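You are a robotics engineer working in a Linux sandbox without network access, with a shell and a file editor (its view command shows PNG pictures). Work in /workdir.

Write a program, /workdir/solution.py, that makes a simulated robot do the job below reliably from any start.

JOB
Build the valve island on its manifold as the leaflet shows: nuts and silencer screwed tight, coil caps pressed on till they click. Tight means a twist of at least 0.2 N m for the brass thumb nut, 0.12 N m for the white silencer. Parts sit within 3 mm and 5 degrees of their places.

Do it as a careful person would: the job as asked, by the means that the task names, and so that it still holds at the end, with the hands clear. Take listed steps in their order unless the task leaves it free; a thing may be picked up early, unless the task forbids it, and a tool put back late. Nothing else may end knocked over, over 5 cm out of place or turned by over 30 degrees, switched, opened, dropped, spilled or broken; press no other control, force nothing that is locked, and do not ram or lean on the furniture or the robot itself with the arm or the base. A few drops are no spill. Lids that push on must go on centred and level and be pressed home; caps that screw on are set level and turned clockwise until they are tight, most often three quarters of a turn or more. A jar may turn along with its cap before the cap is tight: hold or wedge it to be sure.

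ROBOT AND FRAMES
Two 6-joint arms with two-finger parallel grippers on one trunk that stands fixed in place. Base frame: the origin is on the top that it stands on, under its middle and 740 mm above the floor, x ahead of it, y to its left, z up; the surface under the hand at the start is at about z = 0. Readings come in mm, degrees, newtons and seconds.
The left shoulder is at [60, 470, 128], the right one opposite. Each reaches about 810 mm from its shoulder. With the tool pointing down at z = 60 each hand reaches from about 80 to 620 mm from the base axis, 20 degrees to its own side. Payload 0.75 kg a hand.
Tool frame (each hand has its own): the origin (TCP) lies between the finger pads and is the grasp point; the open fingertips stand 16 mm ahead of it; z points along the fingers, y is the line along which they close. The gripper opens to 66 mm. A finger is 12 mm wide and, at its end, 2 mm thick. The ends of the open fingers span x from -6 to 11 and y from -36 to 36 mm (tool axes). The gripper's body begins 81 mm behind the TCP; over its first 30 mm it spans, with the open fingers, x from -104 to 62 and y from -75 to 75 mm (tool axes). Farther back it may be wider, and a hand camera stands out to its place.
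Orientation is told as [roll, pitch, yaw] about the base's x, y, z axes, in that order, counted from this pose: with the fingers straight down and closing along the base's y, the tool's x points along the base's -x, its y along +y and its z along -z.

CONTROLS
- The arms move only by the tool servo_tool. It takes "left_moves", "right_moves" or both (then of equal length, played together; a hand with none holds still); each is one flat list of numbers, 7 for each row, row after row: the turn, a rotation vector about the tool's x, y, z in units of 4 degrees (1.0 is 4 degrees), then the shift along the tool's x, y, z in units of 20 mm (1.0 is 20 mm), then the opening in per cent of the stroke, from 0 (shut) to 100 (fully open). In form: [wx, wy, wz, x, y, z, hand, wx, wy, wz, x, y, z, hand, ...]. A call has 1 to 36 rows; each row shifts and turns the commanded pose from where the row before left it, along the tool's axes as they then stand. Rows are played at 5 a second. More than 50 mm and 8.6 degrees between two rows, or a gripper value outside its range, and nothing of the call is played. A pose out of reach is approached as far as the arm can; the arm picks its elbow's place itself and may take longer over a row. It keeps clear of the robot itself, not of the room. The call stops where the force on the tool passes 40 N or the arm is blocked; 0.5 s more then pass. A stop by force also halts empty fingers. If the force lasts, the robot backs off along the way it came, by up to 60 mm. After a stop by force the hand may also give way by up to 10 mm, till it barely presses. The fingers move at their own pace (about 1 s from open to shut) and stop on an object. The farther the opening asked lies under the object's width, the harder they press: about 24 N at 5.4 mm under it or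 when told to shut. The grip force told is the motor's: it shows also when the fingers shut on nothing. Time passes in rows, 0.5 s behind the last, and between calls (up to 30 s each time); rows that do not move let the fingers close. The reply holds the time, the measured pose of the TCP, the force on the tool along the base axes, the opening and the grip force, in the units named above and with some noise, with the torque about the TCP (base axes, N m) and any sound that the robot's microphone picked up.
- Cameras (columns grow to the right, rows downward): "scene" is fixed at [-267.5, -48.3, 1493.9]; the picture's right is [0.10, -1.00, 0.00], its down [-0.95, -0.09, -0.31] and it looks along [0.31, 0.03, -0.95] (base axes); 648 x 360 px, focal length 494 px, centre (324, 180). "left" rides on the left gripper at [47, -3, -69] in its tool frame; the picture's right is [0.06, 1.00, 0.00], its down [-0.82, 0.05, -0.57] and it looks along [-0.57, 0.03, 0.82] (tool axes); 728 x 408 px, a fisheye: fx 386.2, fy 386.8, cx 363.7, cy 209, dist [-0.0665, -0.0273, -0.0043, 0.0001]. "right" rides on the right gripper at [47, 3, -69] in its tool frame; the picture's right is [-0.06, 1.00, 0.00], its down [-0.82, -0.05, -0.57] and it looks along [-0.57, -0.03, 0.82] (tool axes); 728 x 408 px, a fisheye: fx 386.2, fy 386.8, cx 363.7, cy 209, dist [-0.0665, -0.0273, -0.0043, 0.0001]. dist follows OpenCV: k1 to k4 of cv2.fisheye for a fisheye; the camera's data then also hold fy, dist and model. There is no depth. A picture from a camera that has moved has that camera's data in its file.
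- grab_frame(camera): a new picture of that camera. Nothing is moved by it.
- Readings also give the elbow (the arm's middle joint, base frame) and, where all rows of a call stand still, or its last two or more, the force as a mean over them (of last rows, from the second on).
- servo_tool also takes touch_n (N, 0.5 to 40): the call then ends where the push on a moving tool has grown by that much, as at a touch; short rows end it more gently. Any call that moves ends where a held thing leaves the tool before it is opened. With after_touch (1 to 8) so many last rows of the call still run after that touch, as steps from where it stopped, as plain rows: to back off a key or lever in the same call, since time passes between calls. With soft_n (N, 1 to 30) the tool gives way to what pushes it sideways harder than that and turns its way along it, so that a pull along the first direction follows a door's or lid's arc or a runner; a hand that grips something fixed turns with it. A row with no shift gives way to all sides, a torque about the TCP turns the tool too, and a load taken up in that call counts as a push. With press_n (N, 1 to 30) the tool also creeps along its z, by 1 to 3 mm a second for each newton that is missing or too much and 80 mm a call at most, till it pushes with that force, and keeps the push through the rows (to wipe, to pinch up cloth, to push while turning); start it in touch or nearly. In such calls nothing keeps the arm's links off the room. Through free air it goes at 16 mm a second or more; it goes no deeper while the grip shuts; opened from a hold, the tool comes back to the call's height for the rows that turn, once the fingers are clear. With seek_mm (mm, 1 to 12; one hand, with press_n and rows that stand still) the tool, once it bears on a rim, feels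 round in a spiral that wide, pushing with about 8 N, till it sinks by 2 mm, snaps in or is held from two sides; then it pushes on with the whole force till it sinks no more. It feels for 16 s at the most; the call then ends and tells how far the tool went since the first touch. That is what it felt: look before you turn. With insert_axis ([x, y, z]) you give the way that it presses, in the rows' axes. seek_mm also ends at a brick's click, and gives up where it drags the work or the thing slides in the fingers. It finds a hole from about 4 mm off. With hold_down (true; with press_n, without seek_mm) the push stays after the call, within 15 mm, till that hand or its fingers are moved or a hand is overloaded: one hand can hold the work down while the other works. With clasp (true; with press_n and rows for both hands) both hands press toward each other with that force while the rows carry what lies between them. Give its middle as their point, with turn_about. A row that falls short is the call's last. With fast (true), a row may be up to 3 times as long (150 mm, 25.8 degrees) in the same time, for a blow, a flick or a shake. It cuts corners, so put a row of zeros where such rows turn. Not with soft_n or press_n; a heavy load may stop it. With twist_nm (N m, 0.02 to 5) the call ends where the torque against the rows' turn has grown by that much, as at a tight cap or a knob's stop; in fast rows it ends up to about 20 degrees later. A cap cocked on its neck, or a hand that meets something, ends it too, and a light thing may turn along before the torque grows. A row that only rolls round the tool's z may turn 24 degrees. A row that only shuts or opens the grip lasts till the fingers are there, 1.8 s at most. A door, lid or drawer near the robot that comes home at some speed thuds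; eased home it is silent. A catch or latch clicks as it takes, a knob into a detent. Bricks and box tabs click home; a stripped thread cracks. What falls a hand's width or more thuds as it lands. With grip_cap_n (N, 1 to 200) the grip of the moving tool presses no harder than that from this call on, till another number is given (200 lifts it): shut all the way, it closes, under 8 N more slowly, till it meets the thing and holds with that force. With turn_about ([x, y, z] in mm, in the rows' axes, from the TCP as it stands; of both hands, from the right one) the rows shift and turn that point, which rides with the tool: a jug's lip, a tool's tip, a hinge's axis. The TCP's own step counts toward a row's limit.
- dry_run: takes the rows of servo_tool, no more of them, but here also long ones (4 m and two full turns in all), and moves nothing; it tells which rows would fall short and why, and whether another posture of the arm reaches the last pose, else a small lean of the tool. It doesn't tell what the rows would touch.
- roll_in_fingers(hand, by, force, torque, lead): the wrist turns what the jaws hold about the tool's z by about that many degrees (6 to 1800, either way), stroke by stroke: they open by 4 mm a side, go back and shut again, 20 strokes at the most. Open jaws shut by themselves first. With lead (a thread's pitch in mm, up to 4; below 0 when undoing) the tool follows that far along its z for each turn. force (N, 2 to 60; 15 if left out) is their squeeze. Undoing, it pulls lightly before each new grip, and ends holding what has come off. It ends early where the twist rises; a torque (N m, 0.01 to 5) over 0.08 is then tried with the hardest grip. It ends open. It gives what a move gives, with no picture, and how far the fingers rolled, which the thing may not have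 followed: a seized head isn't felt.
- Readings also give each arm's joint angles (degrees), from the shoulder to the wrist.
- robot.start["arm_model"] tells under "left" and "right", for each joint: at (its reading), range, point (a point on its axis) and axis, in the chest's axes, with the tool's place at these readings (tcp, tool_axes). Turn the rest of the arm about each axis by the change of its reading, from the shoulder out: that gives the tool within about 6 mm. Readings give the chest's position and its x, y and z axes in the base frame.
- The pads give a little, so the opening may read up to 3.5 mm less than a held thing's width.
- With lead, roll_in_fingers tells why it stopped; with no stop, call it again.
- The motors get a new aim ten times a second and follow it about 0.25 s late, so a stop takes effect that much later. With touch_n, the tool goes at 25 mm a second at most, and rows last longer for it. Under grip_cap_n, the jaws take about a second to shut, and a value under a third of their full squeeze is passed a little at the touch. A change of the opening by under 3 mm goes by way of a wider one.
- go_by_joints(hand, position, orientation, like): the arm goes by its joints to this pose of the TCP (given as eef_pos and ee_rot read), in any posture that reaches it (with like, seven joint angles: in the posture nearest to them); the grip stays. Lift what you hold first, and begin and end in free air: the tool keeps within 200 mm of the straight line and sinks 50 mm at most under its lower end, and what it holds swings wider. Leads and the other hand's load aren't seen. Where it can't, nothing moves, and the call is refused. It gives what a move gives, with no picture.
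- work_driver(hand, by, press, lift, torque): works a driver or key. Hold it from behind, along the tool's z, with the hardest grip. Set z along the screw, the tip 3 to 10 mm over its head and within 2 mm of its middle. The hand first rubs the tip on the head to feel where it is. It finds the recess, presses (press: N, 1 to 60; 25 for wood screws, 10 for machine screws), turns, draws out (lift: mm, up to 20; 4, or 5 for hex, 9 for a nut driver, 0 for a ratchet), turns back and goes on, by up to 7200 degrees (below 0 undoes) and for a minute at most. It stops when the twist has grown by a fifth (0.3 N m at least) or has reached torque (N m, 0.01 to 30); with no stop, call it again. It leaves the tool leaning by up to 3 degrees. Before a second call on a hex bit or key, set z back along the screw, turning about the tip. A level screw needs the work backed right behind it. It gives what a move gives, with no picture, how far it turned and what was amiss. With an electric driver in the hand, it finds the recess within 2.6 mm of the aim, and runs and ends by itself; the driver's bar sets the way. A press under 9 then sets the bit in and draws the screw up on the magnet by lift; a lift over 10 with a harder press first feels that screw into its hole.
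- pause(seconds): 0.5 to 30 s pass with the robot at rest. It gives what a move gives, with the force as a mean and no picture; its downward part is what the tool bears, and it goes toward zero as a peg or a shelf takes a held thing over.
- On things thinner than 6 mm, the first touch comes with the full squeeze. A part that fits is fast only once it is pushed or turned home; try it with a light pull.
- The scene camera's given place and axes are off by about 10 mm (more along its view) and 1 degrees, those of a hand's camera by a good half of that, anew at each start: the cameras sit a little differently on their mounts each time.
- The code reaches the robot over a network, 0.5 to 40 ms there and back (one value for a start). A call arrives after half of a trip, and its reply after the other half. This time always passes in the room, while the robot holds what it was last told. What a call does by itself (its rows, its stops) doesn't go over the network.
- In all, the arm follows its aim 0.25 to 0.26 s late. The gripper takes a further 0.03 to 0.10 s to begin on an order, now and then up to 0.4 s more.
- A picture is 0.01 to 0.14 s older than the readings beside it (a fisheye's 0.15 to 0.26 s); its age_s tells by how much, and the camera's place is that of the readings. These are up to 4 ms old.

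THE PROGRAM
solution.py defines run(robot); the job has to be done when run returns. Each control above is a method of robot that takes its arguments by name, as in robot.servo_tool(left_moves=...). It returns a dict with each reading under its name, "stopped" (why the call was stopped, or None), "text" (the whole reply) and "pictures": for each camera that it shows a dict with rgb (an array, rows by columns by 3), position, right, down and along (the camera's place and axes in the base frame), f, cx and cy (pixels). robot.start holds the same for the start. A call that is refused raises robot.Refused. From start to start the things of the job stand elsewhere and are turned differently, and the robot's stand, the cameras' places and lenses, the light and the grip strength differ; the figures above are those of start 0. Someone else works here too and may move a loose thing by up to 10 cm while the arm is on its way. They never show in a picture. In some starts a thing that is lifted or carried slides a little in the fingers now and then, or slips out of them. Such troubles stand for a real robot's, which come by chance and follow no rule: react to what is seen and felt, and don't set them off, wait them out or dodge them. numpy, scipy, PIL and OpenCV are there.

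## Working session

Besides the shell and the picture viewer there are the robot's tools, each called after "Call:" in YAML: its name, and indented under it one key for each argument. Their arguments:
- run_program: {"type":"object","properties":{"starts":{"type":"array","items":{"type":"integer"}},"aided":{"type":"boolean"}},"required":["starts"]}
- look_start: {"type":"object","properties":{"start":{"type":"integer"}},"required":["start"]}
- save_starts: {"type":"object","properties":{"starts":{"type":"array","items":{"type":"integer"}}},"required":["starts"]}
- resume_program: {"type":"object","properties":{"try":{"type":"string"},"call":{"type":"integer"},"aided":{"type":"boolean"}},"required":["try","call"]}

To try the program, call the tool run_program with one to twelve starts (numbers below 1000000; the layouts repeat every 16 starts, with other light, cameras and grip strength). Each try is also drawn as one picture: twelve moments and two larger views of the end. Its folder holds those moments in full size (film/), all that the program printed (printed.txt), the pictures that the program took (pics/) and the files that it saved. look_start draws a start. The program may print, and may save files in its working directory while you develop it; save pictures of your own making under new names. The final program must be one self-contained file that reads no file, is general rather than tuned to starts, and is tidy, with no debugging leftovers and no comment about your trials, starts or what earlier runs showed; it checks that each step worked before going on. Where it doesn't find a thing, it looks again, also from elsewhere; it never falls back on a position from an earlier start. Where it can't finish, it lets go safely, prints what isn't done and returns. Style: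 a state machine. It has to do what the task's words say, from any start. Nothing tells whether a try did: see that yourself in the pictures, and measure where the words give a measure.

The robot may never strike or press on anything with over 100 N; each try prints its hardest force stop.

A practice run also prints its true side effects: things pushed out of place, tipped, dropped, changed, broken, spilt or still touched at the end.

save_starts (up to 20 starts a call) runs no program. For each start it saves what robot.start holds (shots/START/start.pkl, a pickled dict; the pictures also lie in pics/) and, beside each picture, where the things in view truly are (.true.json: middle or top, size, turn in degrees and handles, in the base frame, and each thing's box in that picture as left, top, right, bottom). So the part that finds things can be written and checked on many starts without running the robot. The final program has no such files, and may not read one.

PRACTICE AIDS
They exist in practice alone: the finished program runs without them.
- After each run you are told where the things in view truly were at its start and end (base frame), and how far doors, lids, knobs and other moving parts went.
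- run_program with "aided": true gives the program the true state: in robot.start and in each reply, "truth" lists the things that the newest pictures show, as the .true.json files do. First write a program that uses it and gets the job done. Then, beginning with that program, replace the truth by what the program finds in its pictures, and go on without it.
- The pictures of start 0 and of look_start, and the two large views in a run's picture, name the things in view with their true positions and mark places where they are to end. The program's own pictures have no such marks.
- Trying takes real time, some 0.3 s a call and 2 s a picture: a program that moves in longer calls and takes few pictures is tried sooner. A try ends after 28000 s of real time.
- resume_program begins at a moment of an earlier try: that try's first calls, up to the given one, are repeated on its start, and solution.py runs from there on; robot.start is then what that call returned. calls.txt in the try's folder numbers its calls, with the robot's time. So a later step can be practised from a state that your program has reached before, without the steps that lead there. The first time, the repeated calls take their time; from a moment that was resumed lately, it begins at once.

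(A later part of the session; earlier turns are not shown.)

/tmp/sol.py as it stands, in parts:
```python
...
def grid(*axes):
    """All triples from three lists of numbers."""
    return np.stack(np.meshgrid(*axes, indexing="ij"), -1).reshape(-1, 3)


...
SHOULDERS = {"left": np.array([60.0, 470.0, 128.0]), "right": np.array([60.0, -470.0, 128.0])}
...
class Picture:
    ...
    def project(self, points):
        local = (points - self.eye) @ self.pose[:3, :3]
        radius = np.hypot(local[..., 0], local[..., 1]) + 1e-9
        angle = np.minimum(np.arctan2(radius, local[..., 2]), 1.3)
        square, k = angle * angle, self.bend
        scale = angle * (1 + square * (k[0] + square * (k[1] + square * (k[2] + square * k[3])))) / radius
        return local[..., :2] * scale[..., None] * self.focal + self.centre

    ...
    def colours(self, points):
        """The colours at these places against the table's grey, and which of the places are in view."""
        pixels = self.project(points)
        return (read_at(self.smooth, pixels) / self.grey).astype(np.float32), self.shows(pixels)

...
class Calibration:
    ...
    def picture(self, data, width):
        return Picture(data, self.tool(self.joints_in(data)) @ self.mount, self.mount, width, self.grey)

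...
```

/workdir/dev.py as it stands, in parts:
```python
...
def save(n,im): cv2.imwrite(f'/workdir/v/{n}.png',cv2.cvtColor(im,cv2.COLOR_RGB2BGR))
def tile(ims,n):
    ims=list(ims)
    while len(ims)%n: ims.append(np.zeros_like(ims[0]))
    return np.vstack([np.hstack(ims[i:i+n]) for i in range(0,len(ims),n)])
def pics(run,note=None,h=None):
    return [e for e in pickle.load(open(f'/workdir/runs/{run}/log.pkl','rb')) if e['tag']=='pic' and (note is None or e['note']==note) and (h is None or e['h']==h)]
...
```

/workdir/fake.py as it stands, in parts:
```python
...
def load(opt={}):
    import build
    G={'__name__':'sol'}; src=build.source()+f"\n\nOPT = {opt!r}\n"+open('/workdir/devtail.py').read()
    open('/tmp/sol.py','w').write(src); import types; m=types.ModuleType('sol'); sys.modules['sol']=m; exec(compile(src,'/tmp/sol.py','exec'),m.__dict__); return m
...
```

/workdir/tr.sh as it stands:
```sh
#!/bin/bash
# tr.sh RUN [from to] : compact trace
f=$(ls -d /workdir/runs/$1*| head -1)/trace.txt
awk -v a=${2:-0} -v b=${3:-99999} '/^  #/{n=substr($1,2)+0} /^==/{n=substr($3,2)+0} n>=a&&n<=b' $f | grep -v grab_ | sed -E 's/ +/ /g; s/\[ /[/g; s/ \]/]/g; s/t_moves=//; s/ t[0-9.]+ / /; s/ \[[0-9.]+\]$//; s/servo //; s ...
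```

```bash
cd /workdir; ls start0/pics pics v shots old| head -80; cat logs.py t9.py fake.py t7.py; ./tr.sh 013 | tail -60
```

```text
old:
an1.py
an10.py
an2.py
an3.py
an4.py
an5.py
an6.py
an7.py
an8.py
an9.py

pics:

shots:
0
1
10
11
12
13
14
15
2
3
4
5
6
7
8
9

start0/pics:
000_left.json
000_left.png
000_right.json
000_right.png
000_scene.json
000_scene.png

v:
V.pkl
V2.pkl
V3.pkl
a.png
b.png
c.png
cal.pkl
cal0.pkl
fing.pkl
g.pkl
m0.png
m1.png
o1.txt
o2.txt
import pickle,glob,sys,numpy as np
sys.path.insert(0,'/workdir/src')
from a_geometry import *
np.set_printoptions(precision=2,suppress=True,linewidth=220)
def log(run):
    f=open(glob.glob(f'/workdir/runs/{run}*')[0]+'/log.pks','rb'); L=[]
    while True:
        try: L.append(pickle.load(f))
        except EOFError: return L
import cv2,json
def shots(run):
    """call number -> (side, picture data, width)"""
    d=glob.glob(f'/workdir/runs/{run}*')[0]; F=sorted(f for f in glob.glob(d+'/pics/*.png')); out={}; w={}
    J={f:json.load(open(f[:-3]+'json')) for f in F}; used=set()
    for n,name,kw,r,A in log(run):
        for h in SHOULDERS: w[h]=r.get(h+'_width',w.get(h))
        if name=='grab_frame':
            h=kw['camera']; p=dict(r['pictures'][h])
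            c=[f for f in F if f not in used and f.endswith(h+'.png') and '/000_' not in f and np.abs(np.array(J[f].get('position',J[f].get('pos',[0,0,0])))-p['position']).max()<.11]
            if c: used.add(c[0]); p['rgb']=cv2.imread(c[0])[...,::-1].copy(); out[n]=h,p,w[h]
    return out
from logs import *
last={}
for run in sys.argv[2:]:
  for n,name,kw,r,A in log(run):
    if name in('grab_frame','start') and r.get('truth'):
        T=[t for t in r['truth'] if sys.argv[1] in t['name']]
        print(n,[(np.round(t['centre'],1).tolist(),t.get('yaw'),t.get('size')) for t in T if abs(t['centre'][0]-370)<40 or sys.argv[1]!='plate'])
print(T[0] if T else r['truth'][0])
"""kinematic stand-in robot with ideal vision, for logic tests"""
import sys,os,pickle,copy,numpy as np
from scipy.spatial.transform import Rotation
np.set_printoptions(precision=2,suppress=True,linewidth=200)
def load(opt={}):
    import build
    G={'__name__':'sol'}; src=build.source()+f"\n\nOPT = {opt!r}\n"+open('/workdir/devtail.py').read()
    open('/tmp/sol.py','w').write(src); import types; m=types.ModuleType('sol'); sys.modules['sol']=m; exec(compile(src,'/tmp/sol.py','exec'),m.__dict__); return m
class Fake:
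    class Refused(Exception): pass
    def __init__(s,m,start):
        s.m=m; s.start=start; s.cmd={h:m.tool_reading(start,h) for h in m.SHOULDERS}; s.w={h:66. for h in s.cmd}; s.t=0; s.held=lambda:0
    def reply(s):
        r=dict(s.start,stopped=None,text='',t=round(s.t,1),pictures={})
        for h,T in s.cmd.items():
            a=s.m.ARM.get(h); q=s.m.joints_for(h,T)
            if a: q=q+a.sag-a.ways*a.FRICTION
            T=s.m.forward(h,q); r[h+'_eef_pos']=T[:3,3].tolist(); r[h+'_ee_rot']=Rotation.from_matrix((T@s.m.DOWN)[:3,:3]).as_euler('xyz',degrees=True).tolist(); r[h+'_width']=round(max(s.w[h],s.held()),1)
        return r
    def servo_tool(s,left_moves=None,right_moves=None,**k):
        for h,R in (('left',left_moves),('right',right_moves)):
            if R:
                R=np.reshape(R,(-1,7)); assert len(R)<=36
                for r in R:
                    assert np.linalg.norm(r[:3])*4<=8.6 and np.linalg.norm(r[3:6])*20<=50,r
                    s.cmd[h]=s.cmd[h]@s.m.from_vector(r[:6]*s.m.spread(4,20)); s.w[h]=r[6]*.66; s.t+=.2
        s.t+=.5; return s.reply()
    def go_by_joints(s,hand,position,orientation,like=None):
        s.cmd[hand]=s.m.tool_reading({hand+'_eef_pos':position,hand+'_ee_rot':orientation},hand); return s.reply()
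    def grab_frame(s,camera): return dict(text='',pictures={camera:s.start['pictures'][camera]})
# offline logic test from a saved state with ideal vision
from fake import *
import time,glob
def prep(m,run,call,out='/tmp/f'):
    os.makedirs(out,exist_ok=True); os.chdir(out)
    st=pickle.load(open(f"/workdir/shots/{int(run.split('start')[1])%16}/start.pkl",'rb')); f=Fake(m,st); r=m.Rec(f); m.REC[:]=[r]
    job,name=m._U(open(f'/workdir/runs/{run}/st/{call:04d}.pkl','rb')).load()
    for a in job.arms: m.ARM[a.side]=a; f.cmd[a.side]=m.forward(a.side,a.aim)
    f.held=lambda: job.part.kind.width if job.part and job.arm.opening==0 else 0
    class P:
        def __init__(s,a): s.pose=a.pose@a.calibration.mount
    m.Arm.look=lambda a:P(a)
    m.fit=lambda views,pose,*a,**k:m.Fit(pose,np.eye(6),.9,100)
    m.examine=lambda p,kind,pose,*a,**k:m.Fit(pose,np.eye(6),.9 if abs(m.heading(m.inverse(pose)@job.part.pose))<.1 else .3,100)
    return job,name
if __name__=='__main__':
    m=load(); job,name=prep(m,sys.argv[1],int(sys.argv[2]))
    try: job.run(getattr(job,name))
    except m.Trouble as e: print(e)
    print(''.join(l for l in open('trace.txt') if l.startswith(('== ap','== mo','== pu','!!'))))
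 #223 l 34 [3.2 71.8 79.5] e[-2.7 -0.9 -2.5] w25.8 g22.8 F[-0.5, 2.0, 1.0]
 fit blue valve s0.62 n258 at [-2.97 71.2 56.94 -0.42] tilt 1.6 d [-0.61 -2.02 -0.29 -0.59 0.51 0.85]
 fit group s0.76 n1015 at [0.3 0.63 -0.73 -0.01] tilt 0.1 d [0.11 0.02 -0.01 0.3 0.63 -0.73]
 #225 l 8 [6.3 72.1 70.] e[-1.4 -0.5 3.2] w25.8 g22.8 F[0.8, -2.0, 8.9]
 #226 l 9 [7.2 72.8 69.9] e[-0.5 0.2 3.1] w25.8 g23.4 F[2.0, -3.3, 13.0]
 landed [7.67 72.58 66.82] [-0.06 -0.13 0.15 0.61 0.27 -3.07] sag [0.11 1.06 0.45 -0.1 -0.06 0.17]
 #227 l 3 [7.6 72.4 69.9] e[-0.1 -0.1 10.1] w25.8 g23.0 F[-1.7, 1.3, 16.6]
 fit blue valve s0.63 n257 at [0.96 71.73 47.41 -0.17] tilt 2.1 d [-0.01 -1.5 -0.04 0.28 0.01 0.13]
 #229 l 4 [6.8 73.1 75.3] e[-0.9 0.5 1.] w25.8 g23.3 F[0.0, -0.4, -3.8]
 fit blue valve s0.64 n257 at [0.29 72.5 52.97 0.05] tilt 2.1 d [0.03 -0.41 -0.05 0.19 0.03 -0.24]
 fit group s0.77 n934 at [0.28 0.4 -0.06 0.03] tilt 0.0 d [-0.03 -0.03 0.03 0.28 0.4 -0.06]
 #231 l 8 [6.2 72.5 66.7] e[-1.6 0. -0.8] w25.8 g22.9 F[3.0, -4.8, 11.8]
 #232 l 9 [9.6 72.5 66.1] e[1.7 0. -1.5] w25.8 g22.7 F[0.6, -2.0, 2.0]
 #233 l 9 [7.6 72.6 66.3] e[-0.2 0.1 -1.2] w25.8 g23.3 F[-3.2, 3.6, 2.7]
 landed [7.81 72.47 67.19] [-0.14 0.1 -0.05 0.12 0.08 0.87] sag [-0.02 0.91 0.83 0.04 -0.27 0.15]
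 #234 l 3 [8.4 72.1 58.8] e[0.5 -0.3 -1.7] w25.8 g23.3 F[0.7, -1.3, 5.2]
 #235 l 3 [8.8 71.7 58.6] e[0.9 -0.7 3.9] w25.8 g23.4 F[2.8, -3.7, 13.0]
 fit blue valve s0.64 n256 at [1.55 71.21 36.74 0.01] tilt 2.2 d [-0.18 -2.23 0.12 0.21 -0.01 0.3]
 #237 l 1 [9.3 71.5 59.6] e[0.5 -0.3 1.1] w25.8 g22.7 F[-4.7, 8.1, -1.5]
 #238 l 3 [9.4 71.5 59.6] e[0.6 -0.3 1.1] w33.7 g0.1 F[-2.4, 3.5, -0.3]
 #239 l 6 [9.4 71.8 80.1] e[0.6 0. -3.4] w33.7 g0.0 F[0.3, 1.4, -3.3]
 fit group s0.76 n930 at [0.23 0.33 -0.05 0.02] tilt 0.1 d [-0.06 -0.04 0.02 0.23 0.33 -0.05]
 fit blue valve s0.12 n292 at [-0.22 72.5 34.68 -0.16] tilt 0.0 d [0.08 0.02 -0.19 -0.4 0.14 -0.2]
== choose @240 silver valve[0. 24.] part [-0.4 72.14 35. -0.16]
== approach @240 silver valve[0. 24.] part [-104.26 304.64 0.65 77.36]
 #241 l 4 [9.3 72.3 116.8] e[0.5 0.5 -2.9] w33.7 g0.2 F[-7.1, 10.6, -2.0]
 #242 l 20 [-104.8 287.7 73.1] e[3. -1.3 1.4] w65.8 g0.0 F[0.2, -0.4, 2.6]
 fit silver valve s0.81 n407 at [-104.71 301.43 1.51 77.27] tilt 0.3 d [0.12 -0.12 -0.09 -0.73 -0.26 0.87]
 fit silver valve s0.54 n461 at [-104.66 301.37 1.03 -102.73] tilt 0.3 d [0.03 0.19 -0.09 -0.47 0.33 0.39]
== pick @243 silver valve[0. 24.] part [-104.71 301.43 1.51 77.27]
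 #244 l 3 [-102.1 304.2 75.3] e[1.7 -1.1 3.6] w41.7 g0.1 F[4.2, -4.0, 0.2]
 #245 l 9 [-102.6 305.1 45.7] e[1.2 -0.2 0.2] w41.7 g0.1 F[0.7, -1.3, 2.4]
 #246 l 9 [-103. 304. 46.3] e[0.8 -1.4 0.8] w41.7 g0.0 F[0.3, 0.1, 3.1]
 #247 l 9 [-103.5 304.8 45.5] e[0.3 -0.6 -0.] w41.7 g0.0 F[0.6, 0.0, 3.0]
 landed [-103.83 305.33 45.51] [0.09 0.11 -0.02 0.47 -0.45 0.03] sag [0.12 1.02 0.5 0.18 -0.29 0.14]
 #248 l 6 [-103.1 305.2 27.4] e[0.7 -0.2 -0.1] w41.7 g0.0 F[-0.5, -1.1, 2.7]
 #249 l 4 [-103.4 305.8 26.1] e[0.4 0.4 -1.4] w25.8 g23.2 F[0.2, 1.5, 1.5]
 #250 l 6 [-102.8 304.6 55.3] e[1.1 -0.7 2.8] w25.8 g23.3 F[0.3, -1.0, -4.8]
== put_down @250 silver valve[0. 24.] part [-104.71 301.43 1.51 77.27]
 #251 l 21 [-168. 153.7 56.6] e[61.4 146. 7.] w0.0 g13.1 F[1.8, -4.6, -0.1] ['stopped in row 12 (left hand): the held thing left the tool; the commanded pose is now the measured one']
!! put_down Trouble('the left arm was stopped: stopped in row 12 (left hand): the held thing left the tool; the commanded pose is now the measured one')
Traceback (most recent call last):
 File "solution.py", line 1449, in run
 job.run(getattr(job, OPT.get('at', name)))
 ~~~~~~~^^^^^^^^^^^^^^^^^^^^^^^^^^^^^^^^^^^
 File "solution.py", line 1077, in run
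 state = state()
 File "solution.py", line 1432, in state
 try: return f(job)
 ~^^^^^
 File "solution.py", line 1289, in put_down
 self.travel(shift(z=25) @ self.spot @ self.grip)
 ~~~~~~~~~~~^^^^^^^^^^^^^^^^^^^^^^^^^^^^^^^^^^^^^
 File "solution.py", line 1108, in travel
 arm.follow([arm.calibration.joints(pose) for pose in rise + cross + upright_way(poses[-1], goal)], learn=0.5)
 ~~~~~~~~~~^^^^^^^^^^^^^^^^^^^^^^^^^^^^^^^^^^^^^^^^^^^^^^^^^^^^^^^^^^^^^^^^^^^^^^^^^^^^^^^^^^^^^^^^^^^^^^^^^^^
 File "solution.py", line 862, in follow
 raise Trouble(f"the {self.side} arm was stopped: {stopped}")
<run_path>.Trouble: the left arm was stopped: stopped in row 12 (left hand): the held thing left the tool; the commanded pose is now the measured one
```

View /workdir/start0/pics/000_scene.png

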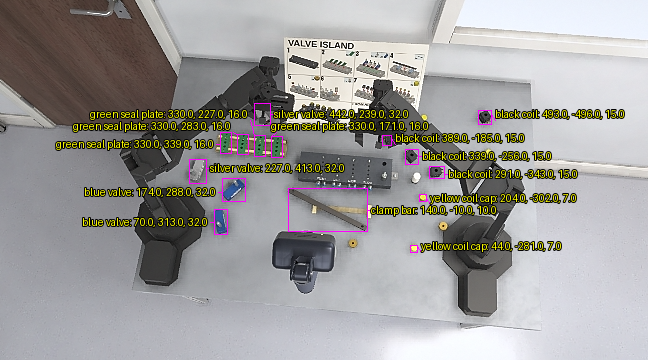

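```bash
cd /workdir; cat dev.py t10.py cam0.py | head -150; python3 - <<'E'
import json
for t in json.load(open('/workdir/shots/1/pics/000_scene.true.json')) if False else []: print(t)
import glob
print(glob.glob('/workdir/shots/1/**',recursive=True))
E
```

```text
import sys; sys.path.insert(0,'/workdir/src')
import pickle, time, numpy as np, cv2
np.set_printoptions(precision=2,suppress=True,linewidth=200)
def save(n,im): cv2.imwrite(f'/workdir/v/{n}.png',cv2.cvtColor(im,cv2.COLOR_RGB2BGR))
def tile(ims,n):
    ims=list(ims)
    while len(ims)%n: ims.append(np.zeros_like(ims[0]))
    return np.vstack([np.hstack(ims[i:i+n]) for i in range(0,len(ims),n)])
def pics(run,note=None,h=None):
    return [e for e in pickle.load(open(f'/workdir/runs/{run}/log.pkl','rb')) if e['tag']=='pic' and (note is None or e['note']==note) and (h is None or e['h']==h)]
def draw(p,things=(),s=1,others=(),mask=False,gamma=.75,text=None):
    im=(255*(p.rgb/255.)**gamma).astype(np.uint8)
    if mask: im[p.clear==0]=im[p.clear==0]*.6+np.array([90,0,90])
    im=cv2.resize(im,None,fx=s,fy=s,interpolation=cv2.INTER_CUBIC)
    for sh,T in things:
        _,uv,n,t=p.edges(sh,T,others)
        if not len(uv): continue
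        d,w=p.nearest_edges(uv,n,t,2)
        for u,g in zip(uv,(abs(d)<1)&(w>0)): cv2.circle(im,tuple(np.round(((u+.5)*s-.5)*16).astype(int).tolist()),10,(0,255,0) if g else (255,0,0),-1,cv2.LINE_AA,4)
    if text: cv2.putText(im,text,(5,18),0,.55,(255,255,0),1,cv2.LINE_AA)
    return im
def dv(T):
    from a_geometry import to_vector
    v=to_vector(T); v[:3]*=180/np.pi; return v
def refine(build,g,groups,free=None,reaches=(3,2,2,2),doubt=None,prior=1.):
    """groups: list of dict(views=[picture], pose=, others=, doubt=); shared parameters g"""
    from c_vision import apply,inverse,from_vector,to_vector,spread
    g=dict(g); free=list(free or g); m=len(free); g0=dict(g)
    for G in groups: G.setdefault('about',G['pose'])
    for R in reaches:
        S0=build(g); SS=[[build({**g,k:g[k]+e}) for e in(1e-3,-1e-3)] for k in free]; D=[]
        for G in groups:
            rows=[]; T=G['pose']
            for p in G['views']:
                P,uv,n,t=p.edges(S0,T,G.get('others',()))
                if len(P)<5: continue
                d,w=p.nearest_edges(uv,n,t,R); pu=np.stack([((p.project(P+.01*a)-uv)*n).sum(1)/.01 for a in T[:3,:3].T],1); K=[]
                for S in SS:
                    k=np.zeros(len(P))
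                    for s,e in zip(S,(1e-3,-1e-3)):
                        u2=p.edges(s,T,G.get('others',()))[1]
                        if u2.shape==uv.shape and np.abs(u2-uv).max()<.1: k=((u2-uv)*n).sum(1)/e; break
                    K.append(k)
                rows.append(np.c_[np.cross(apply(inverse(T),P),pu),pu,np.array(K).T,d,w])
            if rows: D.append([G,np.concatenate(rows),np.zeros(6)])
        y=np.zeros(m)
        for s in np.maximum(R/np.arange(2,6),.5):
            A=np.eye(m)/prior**2*.1; b=np.zeros(m); Z=[]
            for G,r,x in D:
                J,K,d,w=r[:,:6],r[:,6:-2],r[:,-2],r[:,-1]; W=np.diag(1/G.get('doubt',spread(5,30))**2); x0=to_vector(inverse(G['about'])@G['pose'])
                ww=w/(1+((d-J@x-K@y)/s)**2)**2/(2*s)**2; Hi=np.linalg.inv(J.T@(J*ww[:,None])+W); B=J.T@(K*ww[:,None]); a=J.T@(ww*d)-W@x0
                A+=K.T@(K*ww[:,None])-B.T@Hi@B; b+=K.T@(ww*d)-B.T@Hi@a; Z.append((Hi,B,a))
            y=np.linalg.solve(A,b)
            for dd,(Hi,B,a) in zip(D,Z): dd[2]=Hi@(a-B@y)
        for k,dy in zip(free,y): g[k]+=dy
        for G,r,x in D: G['pose']=G['pose']@from_vector(x); G['support']=((np.abs(r[:,-2]-r[:,:6]@x-r[:,6:-2]@y)<1)*np.minimum(2*r[:,-1],1)).mean()
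    print({k:(round(float(g[k]),2),round(float(s),2)) for k,s in zip(free,np.sqrt(np.diag(np.linalg.inv(A))))},np.mean([G['support'] for G,_,_ in D]).round(3))
    return g
from logs import *
from dev import *
from c_vision import *
import fake
C=pickle.load(open('v/cal.pkl','rb')); L=pickle.load(open('runs/006_start0/log.pkl','rb')); M=L[0]['M']
def build(g):
    s=Shape().box((-g['f'],g['b']),(-g['w'],g['w']),(g['z0'],g['h']),"any")
    s.box((g['lx'],g['b']),(-g['w'],g['w']),(g['h'],g['lh']),"any")
    s.post(17,0,(g['h'],g['tw']),g['r'],"any",rims=(True,False))
    s.line((-g['f']-.3,-g['ly'],g['lz']),(-g['f']-.3,g['ly'],g['lz']),(-1,0,0),0,UP,"dark")
    return s.rim(17,0,g['tt'],g['tr'],"any")
g=dict(f=34.8,b=34.8,w=12.85,h=23,z0=0.,lx=32.1,lh=26,tw=61,r=4.42,tt=62.5,tr=3.55,ly=11,lz=21)
G=[]
for name,c in (('blue',(174,288)),('silver',(227,413))):
    t=[t for t in L[0]['truth'] if np.hypot(*(np.array(t['centre'][:2])-c))<5][0]
    T=shift(c[0]-M[0],c[1]-M[1],0)@turn(2,(t['yaw']+90)*DEG)
    P=[C[0,'left'].picture(e['pic'],66) for e in pics('006_start0',name)]
    T=fit([(p,build(g)) for p in P],T,spread((.2,.2,3),(3,3,.5))).pose
    for p in P: G.append(dict(views=[p],pose=T,doubt=spread(.15,.4)))
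m=fake.load(); m.REC[:]=[None]; job,_=m._U(open('runs/013_start1/st/0240.pkl','rb')).load(); cal=job.arms[0].calibration; S=shots('013')
for n,T in ((215,shift(179.5,344.7,.5)@turn(2,-148*DEG)),(243,shift(-104.7,301.4,.7)@turn(2,77.3*DEG)),(224,shift(-3,71.2,56.5)@turn(2,-.4*DEG)),(228,shift(1,71.7,47)),(230,shift(.3,72.5,52.5))):
    p=cal.picture(S[n][1],S[n][2]); f=fit([(p,build(g))],T,spread(.5,2),reaches=(9,7,5,3,2,2)); print(n,dv(f.pose),f.support); G.append(dict(views=[p],pose=f.pose,doubt=spread(.3,.6)))
g=refine(build,g,G,free=[k for k in g if k not in('ly',)],reaches=(3,3,2,2,2))
print([round(x['support'],2) for x in G]); print([dv(x['pose']).round(1) for x in G[-5:]])
def crop(x):
    p=x['views'][0]; im=draw(p,[(build(g),x['pose'])],2); u=(p.project(apply(x['pose'],[5,0,30.]))*2).astype(int); y=np.clip(u[1]-260,0,816-520); xx=np.clip(u[0]-150,0,1456-300); return im[y:y+520,xx:xx+300]
save('a',tile([crop(x) for x in G[1:-5:3][:5]+G[-5:]],5))
from lib0 import *
import cv2
np.set_printoptions(precision=2,suppress=True,linewidth=200)
def camT(p):
    T=np.eye(4); T[:3,:3]=Rot.from_matrix(np.c_[p['right'],p['down'],p['along']]).as_matrix(); T[:3,3]=p['position']; return T
def inv(T):
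    I=np.eye(4); I[:3,:3]=T[:3,:3].T; I[:3,3]=-T[:3,:3].T@T[:3,3]; return I
def ap(T,P): return np.asarray(P,float)@T[:3,:3].T+T[:3,3]
def se3(x):
    T=np.eye(4); T[:3,:3]=Rot.from_rotvec(x[:3]).as_matrix(); T[:3,3]=x[3:6]; return T
def vec(T): return np.r_[Rot.from_matrix(T[:3,:3]).as_rotvec(),T[:3,3]]
def dvec(T): return np.r_[np.degrees(Rot.from_matrix(T[:3,:3]).as_rotvec()),T[:3,3]]
def proj(p,X):
    X=np.asarray(X,float); r=np.hypot(X[...,0],X[...,1])+1e-12; t=np.arctan2(r,X[...,2]); k=p['dist']; t2=t*t
    d=t*(1+t2*(k[0]+t2*(k[1]+t2*(k[2]+t2*k[3]))))/r
    return np.stack([p['f']*X[...,0]*d+p['cx'],p['fy']*X[...,1]*d+p['cy']],-1)
def rays(p,uv):
    uv=np.asarray(uv,float); x=(uv[...,0]-p['cx'])/p['f']; y=(uv[...,1]-p['cy'])/p['fy']; d=np.hypot(x,y)+1e-12; k=p['dist']
    t=np.linspace(0,1.3,600); t2=t*t; t=np.interp(d,t*(1+t2*(k[0]+t2*(k[1]+t2*(k[2]+t2*k[3])))),t)
    return np.stack([x/d*np.sin(t),y/d*np.sin(t),np.cos(t)],-1)
def ortho(p,C,c,z,w,h,s):
    """top view, +x up, +y left; C camera pose"""
    v,u=np.mgrid[:h,:w]; P=np.stack([c[0]-(v-h/2)/s,c[1]-(u-w/2)/s,np.full(u.shape,z)],-1)
    uv=proj(p,ap(inv(C),P)).astype(np.float32); return cv2.remap(p['rgb'],uv[...,0],uv[...,1],cv2.INTER_CUBIC)
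def save(n,im): cv2.imwrite(f'/workdir/v/{n}.png',cv2.cvtColor(im,cv2.COLOR_RGB2BGR))
def grid(ims,n):
    ims=list(ims)
    while len(ims)%n: ims.append(np.zeros_like(ims[0]))
    return np.vstack([np.hstack(ims[i:i+n]) for i in range(0,len(ims),n)])
def pics(run,note=None,h=None):
    return [e for e in pickle.load(open(f'/workdir/runs/{run}/log.pkl','rb')) if e['tag']=='pic' and (note is None or e['note']==note) and (h is None or e['h']==h)]
['/workdir/shots/1/', '/workdir/shots/1/start.pkl', '/workdir/shots/1/pics', '/workdir/shots/1/pics/000_scene.png', '/workdir/shots/1/pics/000_left.json', '/workdir/shots/1/pics/000_left.png', '/workdir/shots/1/pics/000_scene.json', '/workdir/shots/1/pics/000_scene.true.json', '/workdir/shots/1/pics/000_right.true.json', '/workdir/shots/1/pics/000_right.png', '/workdir/shots/1/pics/000_left.true.json', '/workdir/shots/1/pics/000_right.json']
```

```bash
cd /workdir; cat > t11.py <<'E'
from dev import *
ims=[]
for note in ('coil','cap','silencer','nut'):
    P=pics('006_start0',note)
    print(note,len(P))
    for e in P[:3]:
        im=e['pic']['rgb']; im=(255*(im/255.)**.75).astype(np.uint8)
        ims.append(cv2.resize(im[60:340,200:530],None,fx=1.5,fy=1.5,interpolation=cv2.INTER_CUBIC))
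save('a',tile(ims,3))
E
python3 t11.py; python3 - <<'E'
import json
for t in json.load(open('/workdir/shots/1/pics/000_scene.true.json')): print(t)
E
```

```text
coil 10
cap 8
silencer 10
nut 5
time_s
things
```

View /workdir/v/a.png

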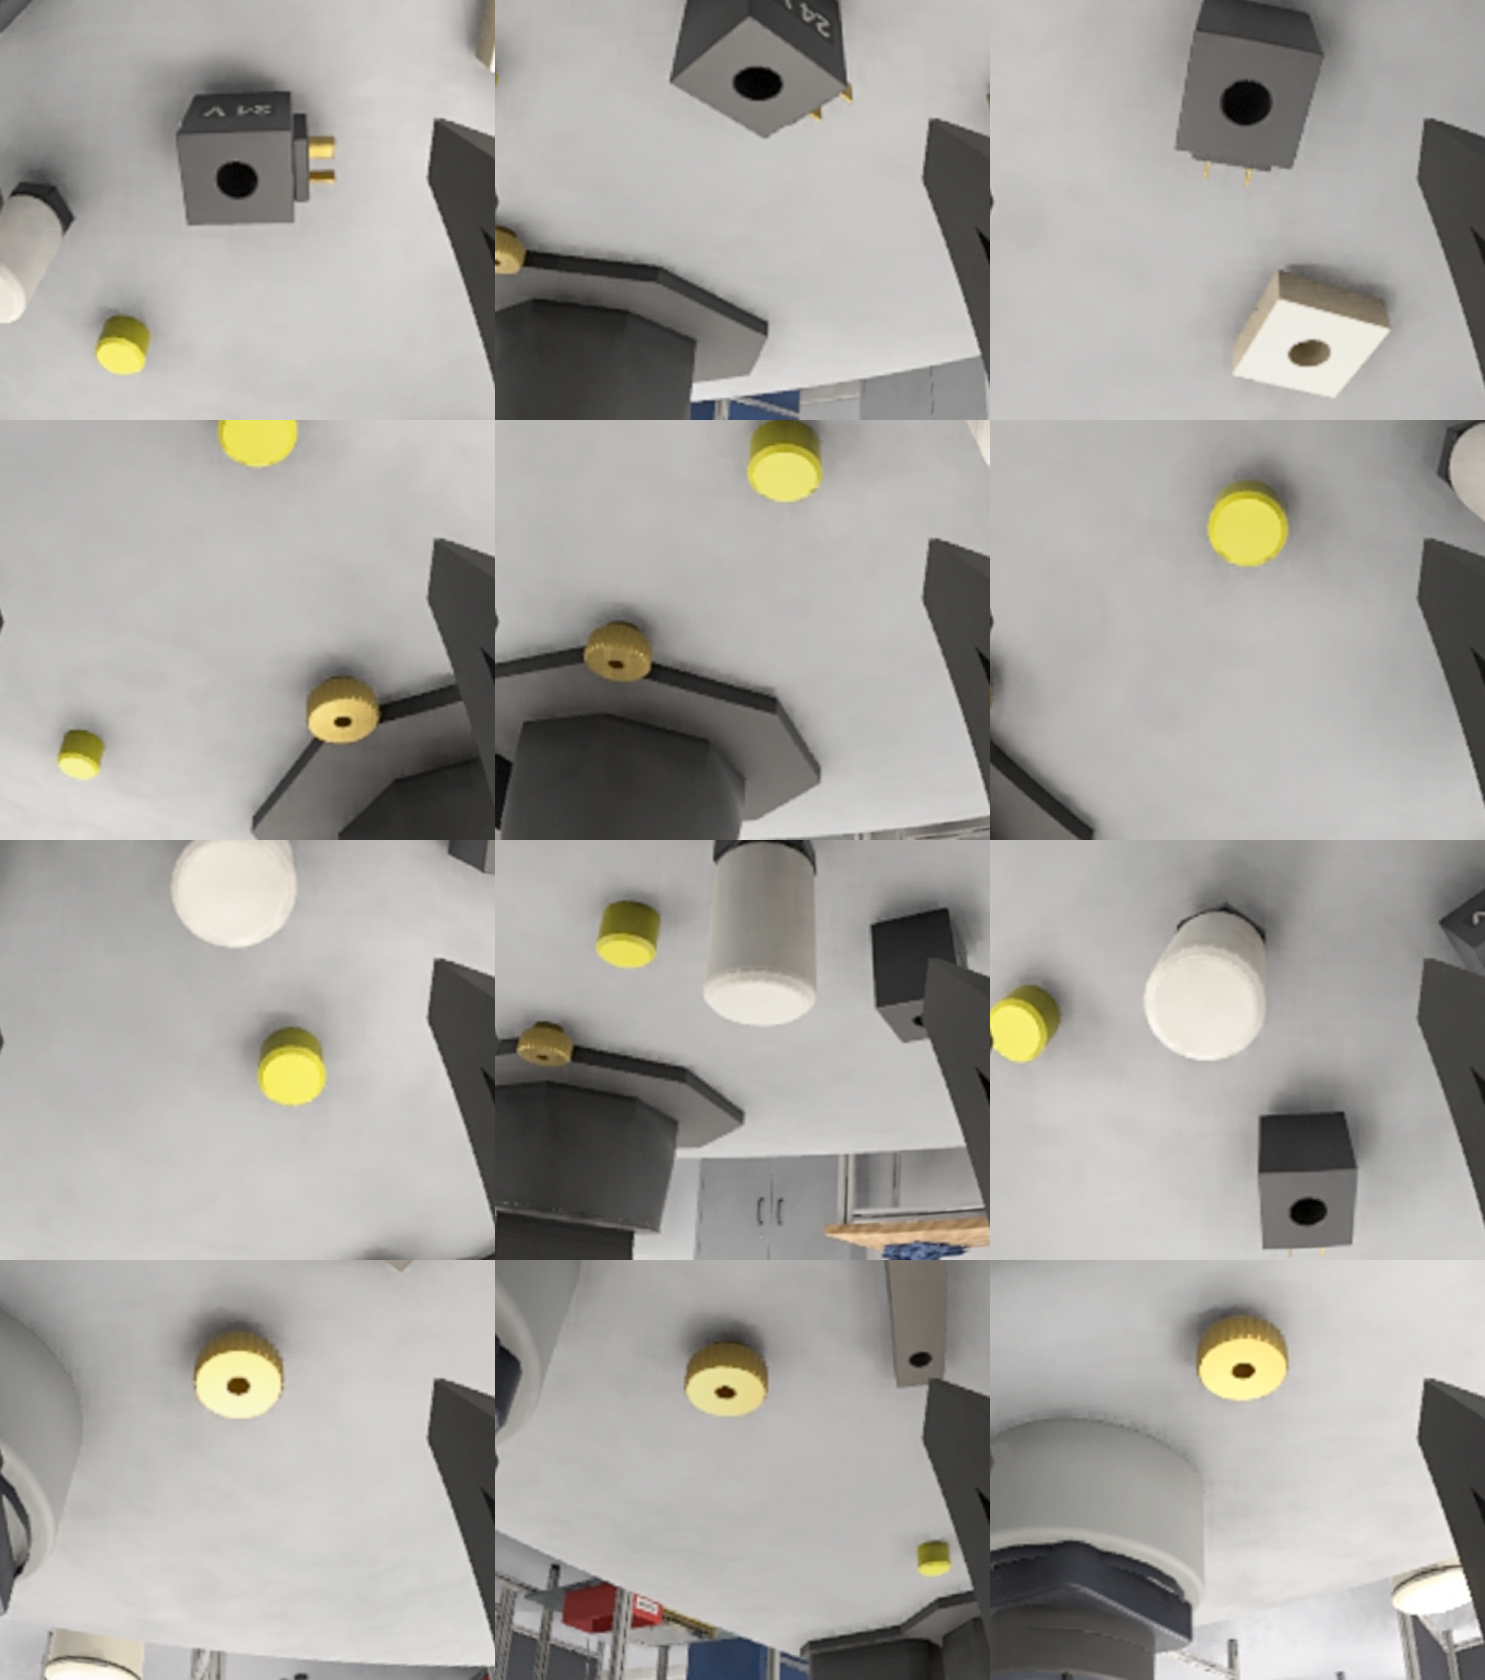

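```bash
cd /workdir; cat t4.py t2.py; python3 - <<'E'
import json
for s in range(16):
    T=json.load(open(f'/workdir/shots/{s}/pics/000_scene.true.json'))['things']
    print(s,[{k:v for k,v in t.items() if k not in('name','box_px','box')} for t in T if 'bar' in t['name']])
E
```

```text
from dev import *
from c_vision import *
import json
C=pickle.load(open('v/cal.pkl','rb')); ims=[]
NAME={'green':PLATE,'blue ':BLUE_VALVE,'silve':SILVER_VALVE,'black':COIL,'clamp':BAR,'yello':CAP}
for s in map(int,sys.argv[1:]):
    t0=time.time(); L=pickle.load(open(f'runs/006_start{s}/log.pkl','rb')); M=L[0]['M']; P=[]
    for h in SHOULDERS:
        Q=[C[s,h].picture(e['pic'],66) for e in pics(f'006_start{s}','survey',h)]
        G=grid(np.arange(-400,130,20),np.arange(-560,561,20),[0.]); grey=np.median(np.concatenate([c[k]*150 for c,k in (p.colours(G) for p in Q)]),0)
        for p in Q: p.grey=grey
        P+=Q
    lp,sc=find_leaflet(P); fixed=[(MANIFOLD,np.eye(4)),(LEAFLET,lp),(ROBOT,C[s,'left'].base)]; t1=time.time()
    parts=[]; rep=[]
    for kind in KINDS:
        t2=time.time(); cands=spot(P,kind,fixed); t2=time.time()-t2
        cands.sort(key=lambda c:-c[0]); tried=[]; res=[]
        for sc_,T in cands:
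            if len(tried)>={PLATE:4,CAP:4,COIL:4,BAR:1,SILENCER:1}.get(kind,2)+3: break
            if any(apart(T,U)<12 for U in tried) or any(k.shape.distance(apply(inverse(U),apply(T,[[0,0,kind.rest+3]])))[0]<6 for k,U,_ in parts): continue
            tried.append(T); others=fixed+[(k.shape,U) for k,U,_ in parts if apart(T,U)<200]
            n=[len(p.edges(kind.shape,T,others,3)[0])/np.linalg.norm(p.eye-T[:3,3]) for p in P]; V=[P[i] for i in np.argsort(n)[::-1][:3] if n[i]>.45*max(n)]
            F=[[examine(p,kind,U,others) for p in V] for U in ways_round(kind,T)]; sc2=[np.mean([f.support for f in r]) for r in F]; k=int(np.argmax(sc2)); f=max(F[k],key=lambda f:f.support)
            tr=[t for t in L[0]['truth'] if NAME[t['name'][:5]] is kind and np.hypot(*(np.array(t['centre'][:2])-M[:2]-f.pose[:2,3]))<15]
            dy=(np.degrees(heading(f.pose))-tr[0]['yaw']-90*(kind is not BAR))%(360/kind.ends) if tr and kind.ends else 0; dy=min(dy,360/max(kind.ends,1)-dy)
            res.append(f"{'*' if tr else ''}{sc_:.2f}/{sc2[k]:.2f}"+(f"({sorted(sc2)[-2]:.2f})" if len(sc2)>1 else '')+f"v{len(V)}"+(f' YAW{dy:.0f}' if dy>5 else ''))
            if sc2[k]>.6: parts.append((kind,f.pose,sc2[k]))
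        print(s,kind.name,round(t2,1),len(cands),' '.join(res))
    print('leaflet',round(sc,2),'time',round(t1-t0),round(time.time()-t1),len(parts))
from dev import *
from c_vision import *
out={}
for s in range(12):
    L=pickle.load(open(f'runs/006_start{s}/log.pkl','rb')); M0=L[0]['M']
    for h in SHOULDERS:
        E=pics(f'006_start{s}',None,h); F=[e for e in E if e['note']=='fingers']; X0=inverse(tool_reading(F[0]['r'],h))@camera_reading(F[0]['pic'])
        t=time.time(); c=Calibration(h,X0); c.see_fingers([(e['pic'],e['r'][h+'_width']) for e in F]); sup=[]
        for e in [E[5]]+E[6:9]:
            p=c.picture(e['pic'],66); m=find_manifold(p)
            if m.support>.7: break
        c.see_manifold(e['pic'],p,m)
        for e2 in E[6:9]+[E[5],E[4],E[0],E[1]]+(pics('005_start0','manifold',h)[::2] if s==0 else []):
            if e2 is e: continue
            p=c.picture(e2['pic'],66); v=[(p,MANIFOLD)]
            T=scan(v,[turn(2,a*DEG) for a in steps(4,2)],grid(steps(20,2),steps(20,2),[0]),2,every=3)[0][1]
            m=fit(v,T,spread(3,15),reaches=(12,10,8,6,4,3,2,2)); sup.append((round(float(m.support),2),round(float(np.linalg.norm(m.pose[:3,3])),1)))
            if m.support>.65: c.see_manifold(e2['pic'],p,m)
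        R=np.array([dv(inverse(c.tool(q)@c.mount)@seen) for q,seen,w in c.sightings])
        print(s,h[0],np.degrees(c.values[:6]),c.values[6:9]+[*M0[:2],0],dv(from_vector(c.values[9:])),sup[:6],np.abs(R).max(0)[3:].max().round(2),round(time.time()-t,1))
        out[s,h]=c
pickle.dump(out,open('v/cal.pkl','wb'))
0 [{'centre': [140.0, -10.0, 10.0], 'size': [268.0, 16.0, 8.0], 'yaw': -112.0, 'tilt': 3, 'foot_top_z': [0.0, 21.0]}]
1 [{'centre': [213.0, -17.0, 4.0], 'size': [268.0, 16.0, 8.0], 'yaw': -91.0, 'tilt': 0, 'foot_top_z': [0.0, 8.0]}]
2 [{'centre': [232.0, 14.0, 12.0], 'size': [268.0, 16.0, 8.0], 'yaw': -88.0, 'tilt': 0, 'foot_top_z': [8.0, 16.0]}]
3 [{'centre': [267.0, 25.0, 10.0], 'size': [268.0, 16.0, 8.0], 'yaw': -102.0, 'tilt': 2, 'foot_top_z': [0.0, 19.0]}]
4 [{'centre': [280.0, -28.0, 8.0], 'size': [268.0, 16.0, 8.0], 'yaw': -96.0, 'tilt': 33, 'foot_top_z': [0.0, 15.0]}]
5 [{'centre': [254.0, 42.0, 12.0], 'size': [268.0, 16.0, 8.0], 'yaw': -95.0, 'tilt': 0, 'foot_top_z': [8.0, 16.0]}]
6 [{'centre': [236.0, 63.0, 12.0], 'size': [268.0, 16.0, 8.0], 'yaw': -90.0, 'tilt': 0, 'foot_top_z': [8.0, 16.0]}]
7 [{'centre': [197.0, -6.0, 12.0], 'size': [268.0, 16.0, 8.0], 'yaw': -88.0, 'tilt': 0, 'foot_top_z': [8.0, 16.0]}]
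8 [{'centre': [257.0, -38.0, 12.0], 'size': [268.0, 16.0, 8.0], 'yaw': -89.0, 'tilt': 0, 'foot_top_z': [8.0, 16.0]}]
9 [{'centre': [299.0, -34.0, 4.0], 'size': [268.0, 16.0, 8.0], 'yaw': -83.0, 'tilt': 0, 'foot_top_z': [0.0, 8.0]}]
10 [{'centre': [141.0, -53.0, 12.0], 'size': [268.0, 16.0, 8.0], 'yaw': -88.0, 'tilt': 0, 'foot_top_z': [8.0, 16.0]}]
11 [{'centre': [281.0, -129.0, 6.0], 'size': [268.0, 16.0, 8.0], 'yaw': -72.0, 'tilt': 2, 'foot_top_z': [0.0, 12.0]}]
12 [{'centre': [201.0, 60.0, 4.0], 'size': [268.0, 16.0, 8.0], 'yaw': -82.0, 'tilt': 0, 'foot_top_z': [0.0, 8.0]}]
13 [{'centre': [195.0, -55.0, 12.0], 'size': [268.0, 16.0, 8.0], 'yaw': -90.0, 'tilt': 0, 'foot_top_z': [8.0, 16.0]}]
14 [{'centre': [234.0, -50.0, 4.0], 'size': [268.0, 16.0, 8.0], 'yaw': -85.0, 'tilt': 0, 'foot_top_z': [0.0, 8.0]}]
15 [{'centre': [224.0, -56.0, 9.0], 'size': [268.0, 16.0, 8.0], 'yaw': -81.0, 'tilt': 2, 'foot_top_z': [0.0, 18.0]}]
```

```bash
cd /workdir; cat > off.py <<'E'
from dev import *
from e_plan import *
C=pickle.load(open('/workdir/v/cal.pkl','rb'))
def survey(s):
    L=pickle.load(open(f'/workdir/runs/006_start{s}/log.pkl','rb')); M=L[0]['M']; P=[]
    for h in SHOULDERS:
        Q=[C[s,h].picture(e['pic'],66) for e in pics(f'006_start{s}','survey',h)]
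        G=grid(np.arange(-400,130,20),np.arange(-560,561,20),[0.]); grey=np.median(np.concatenate([c[k]*150 for c,k in (p.colours(G) for p in Q)]),0)
        for p in Q: p.grey=grey
        P+=Q
    return P,M,L[0]['truth']
def top(p,c,z,w,h,s):
    v,u=np.mgrid[:h,:w]; X=np.stack([c[0]-(v-h/2)/s,c[1]-(u-w/2)/s,np.full(u.shape,z)],-1); uv=p.project(X).astype(np.float32)
    im=cv2.remap(p.rgb,uv[...,0],uv[...,1],cv2.INTER_CUBIC); return (255*(im/255.)**.8).astype(np.uint8)
E
cat > t12.py <<'E'
from off import *
ims=[]
for s in (0,1,2,4,9,11):
    P,M,T=survey(s)
    ims+= [top(P[i],(-130,0),8,480,220,1.1) for i in (3,4,10)]
save('a',tile(ims,3))
E
python3 t12.py
```

```text
(no output)
```

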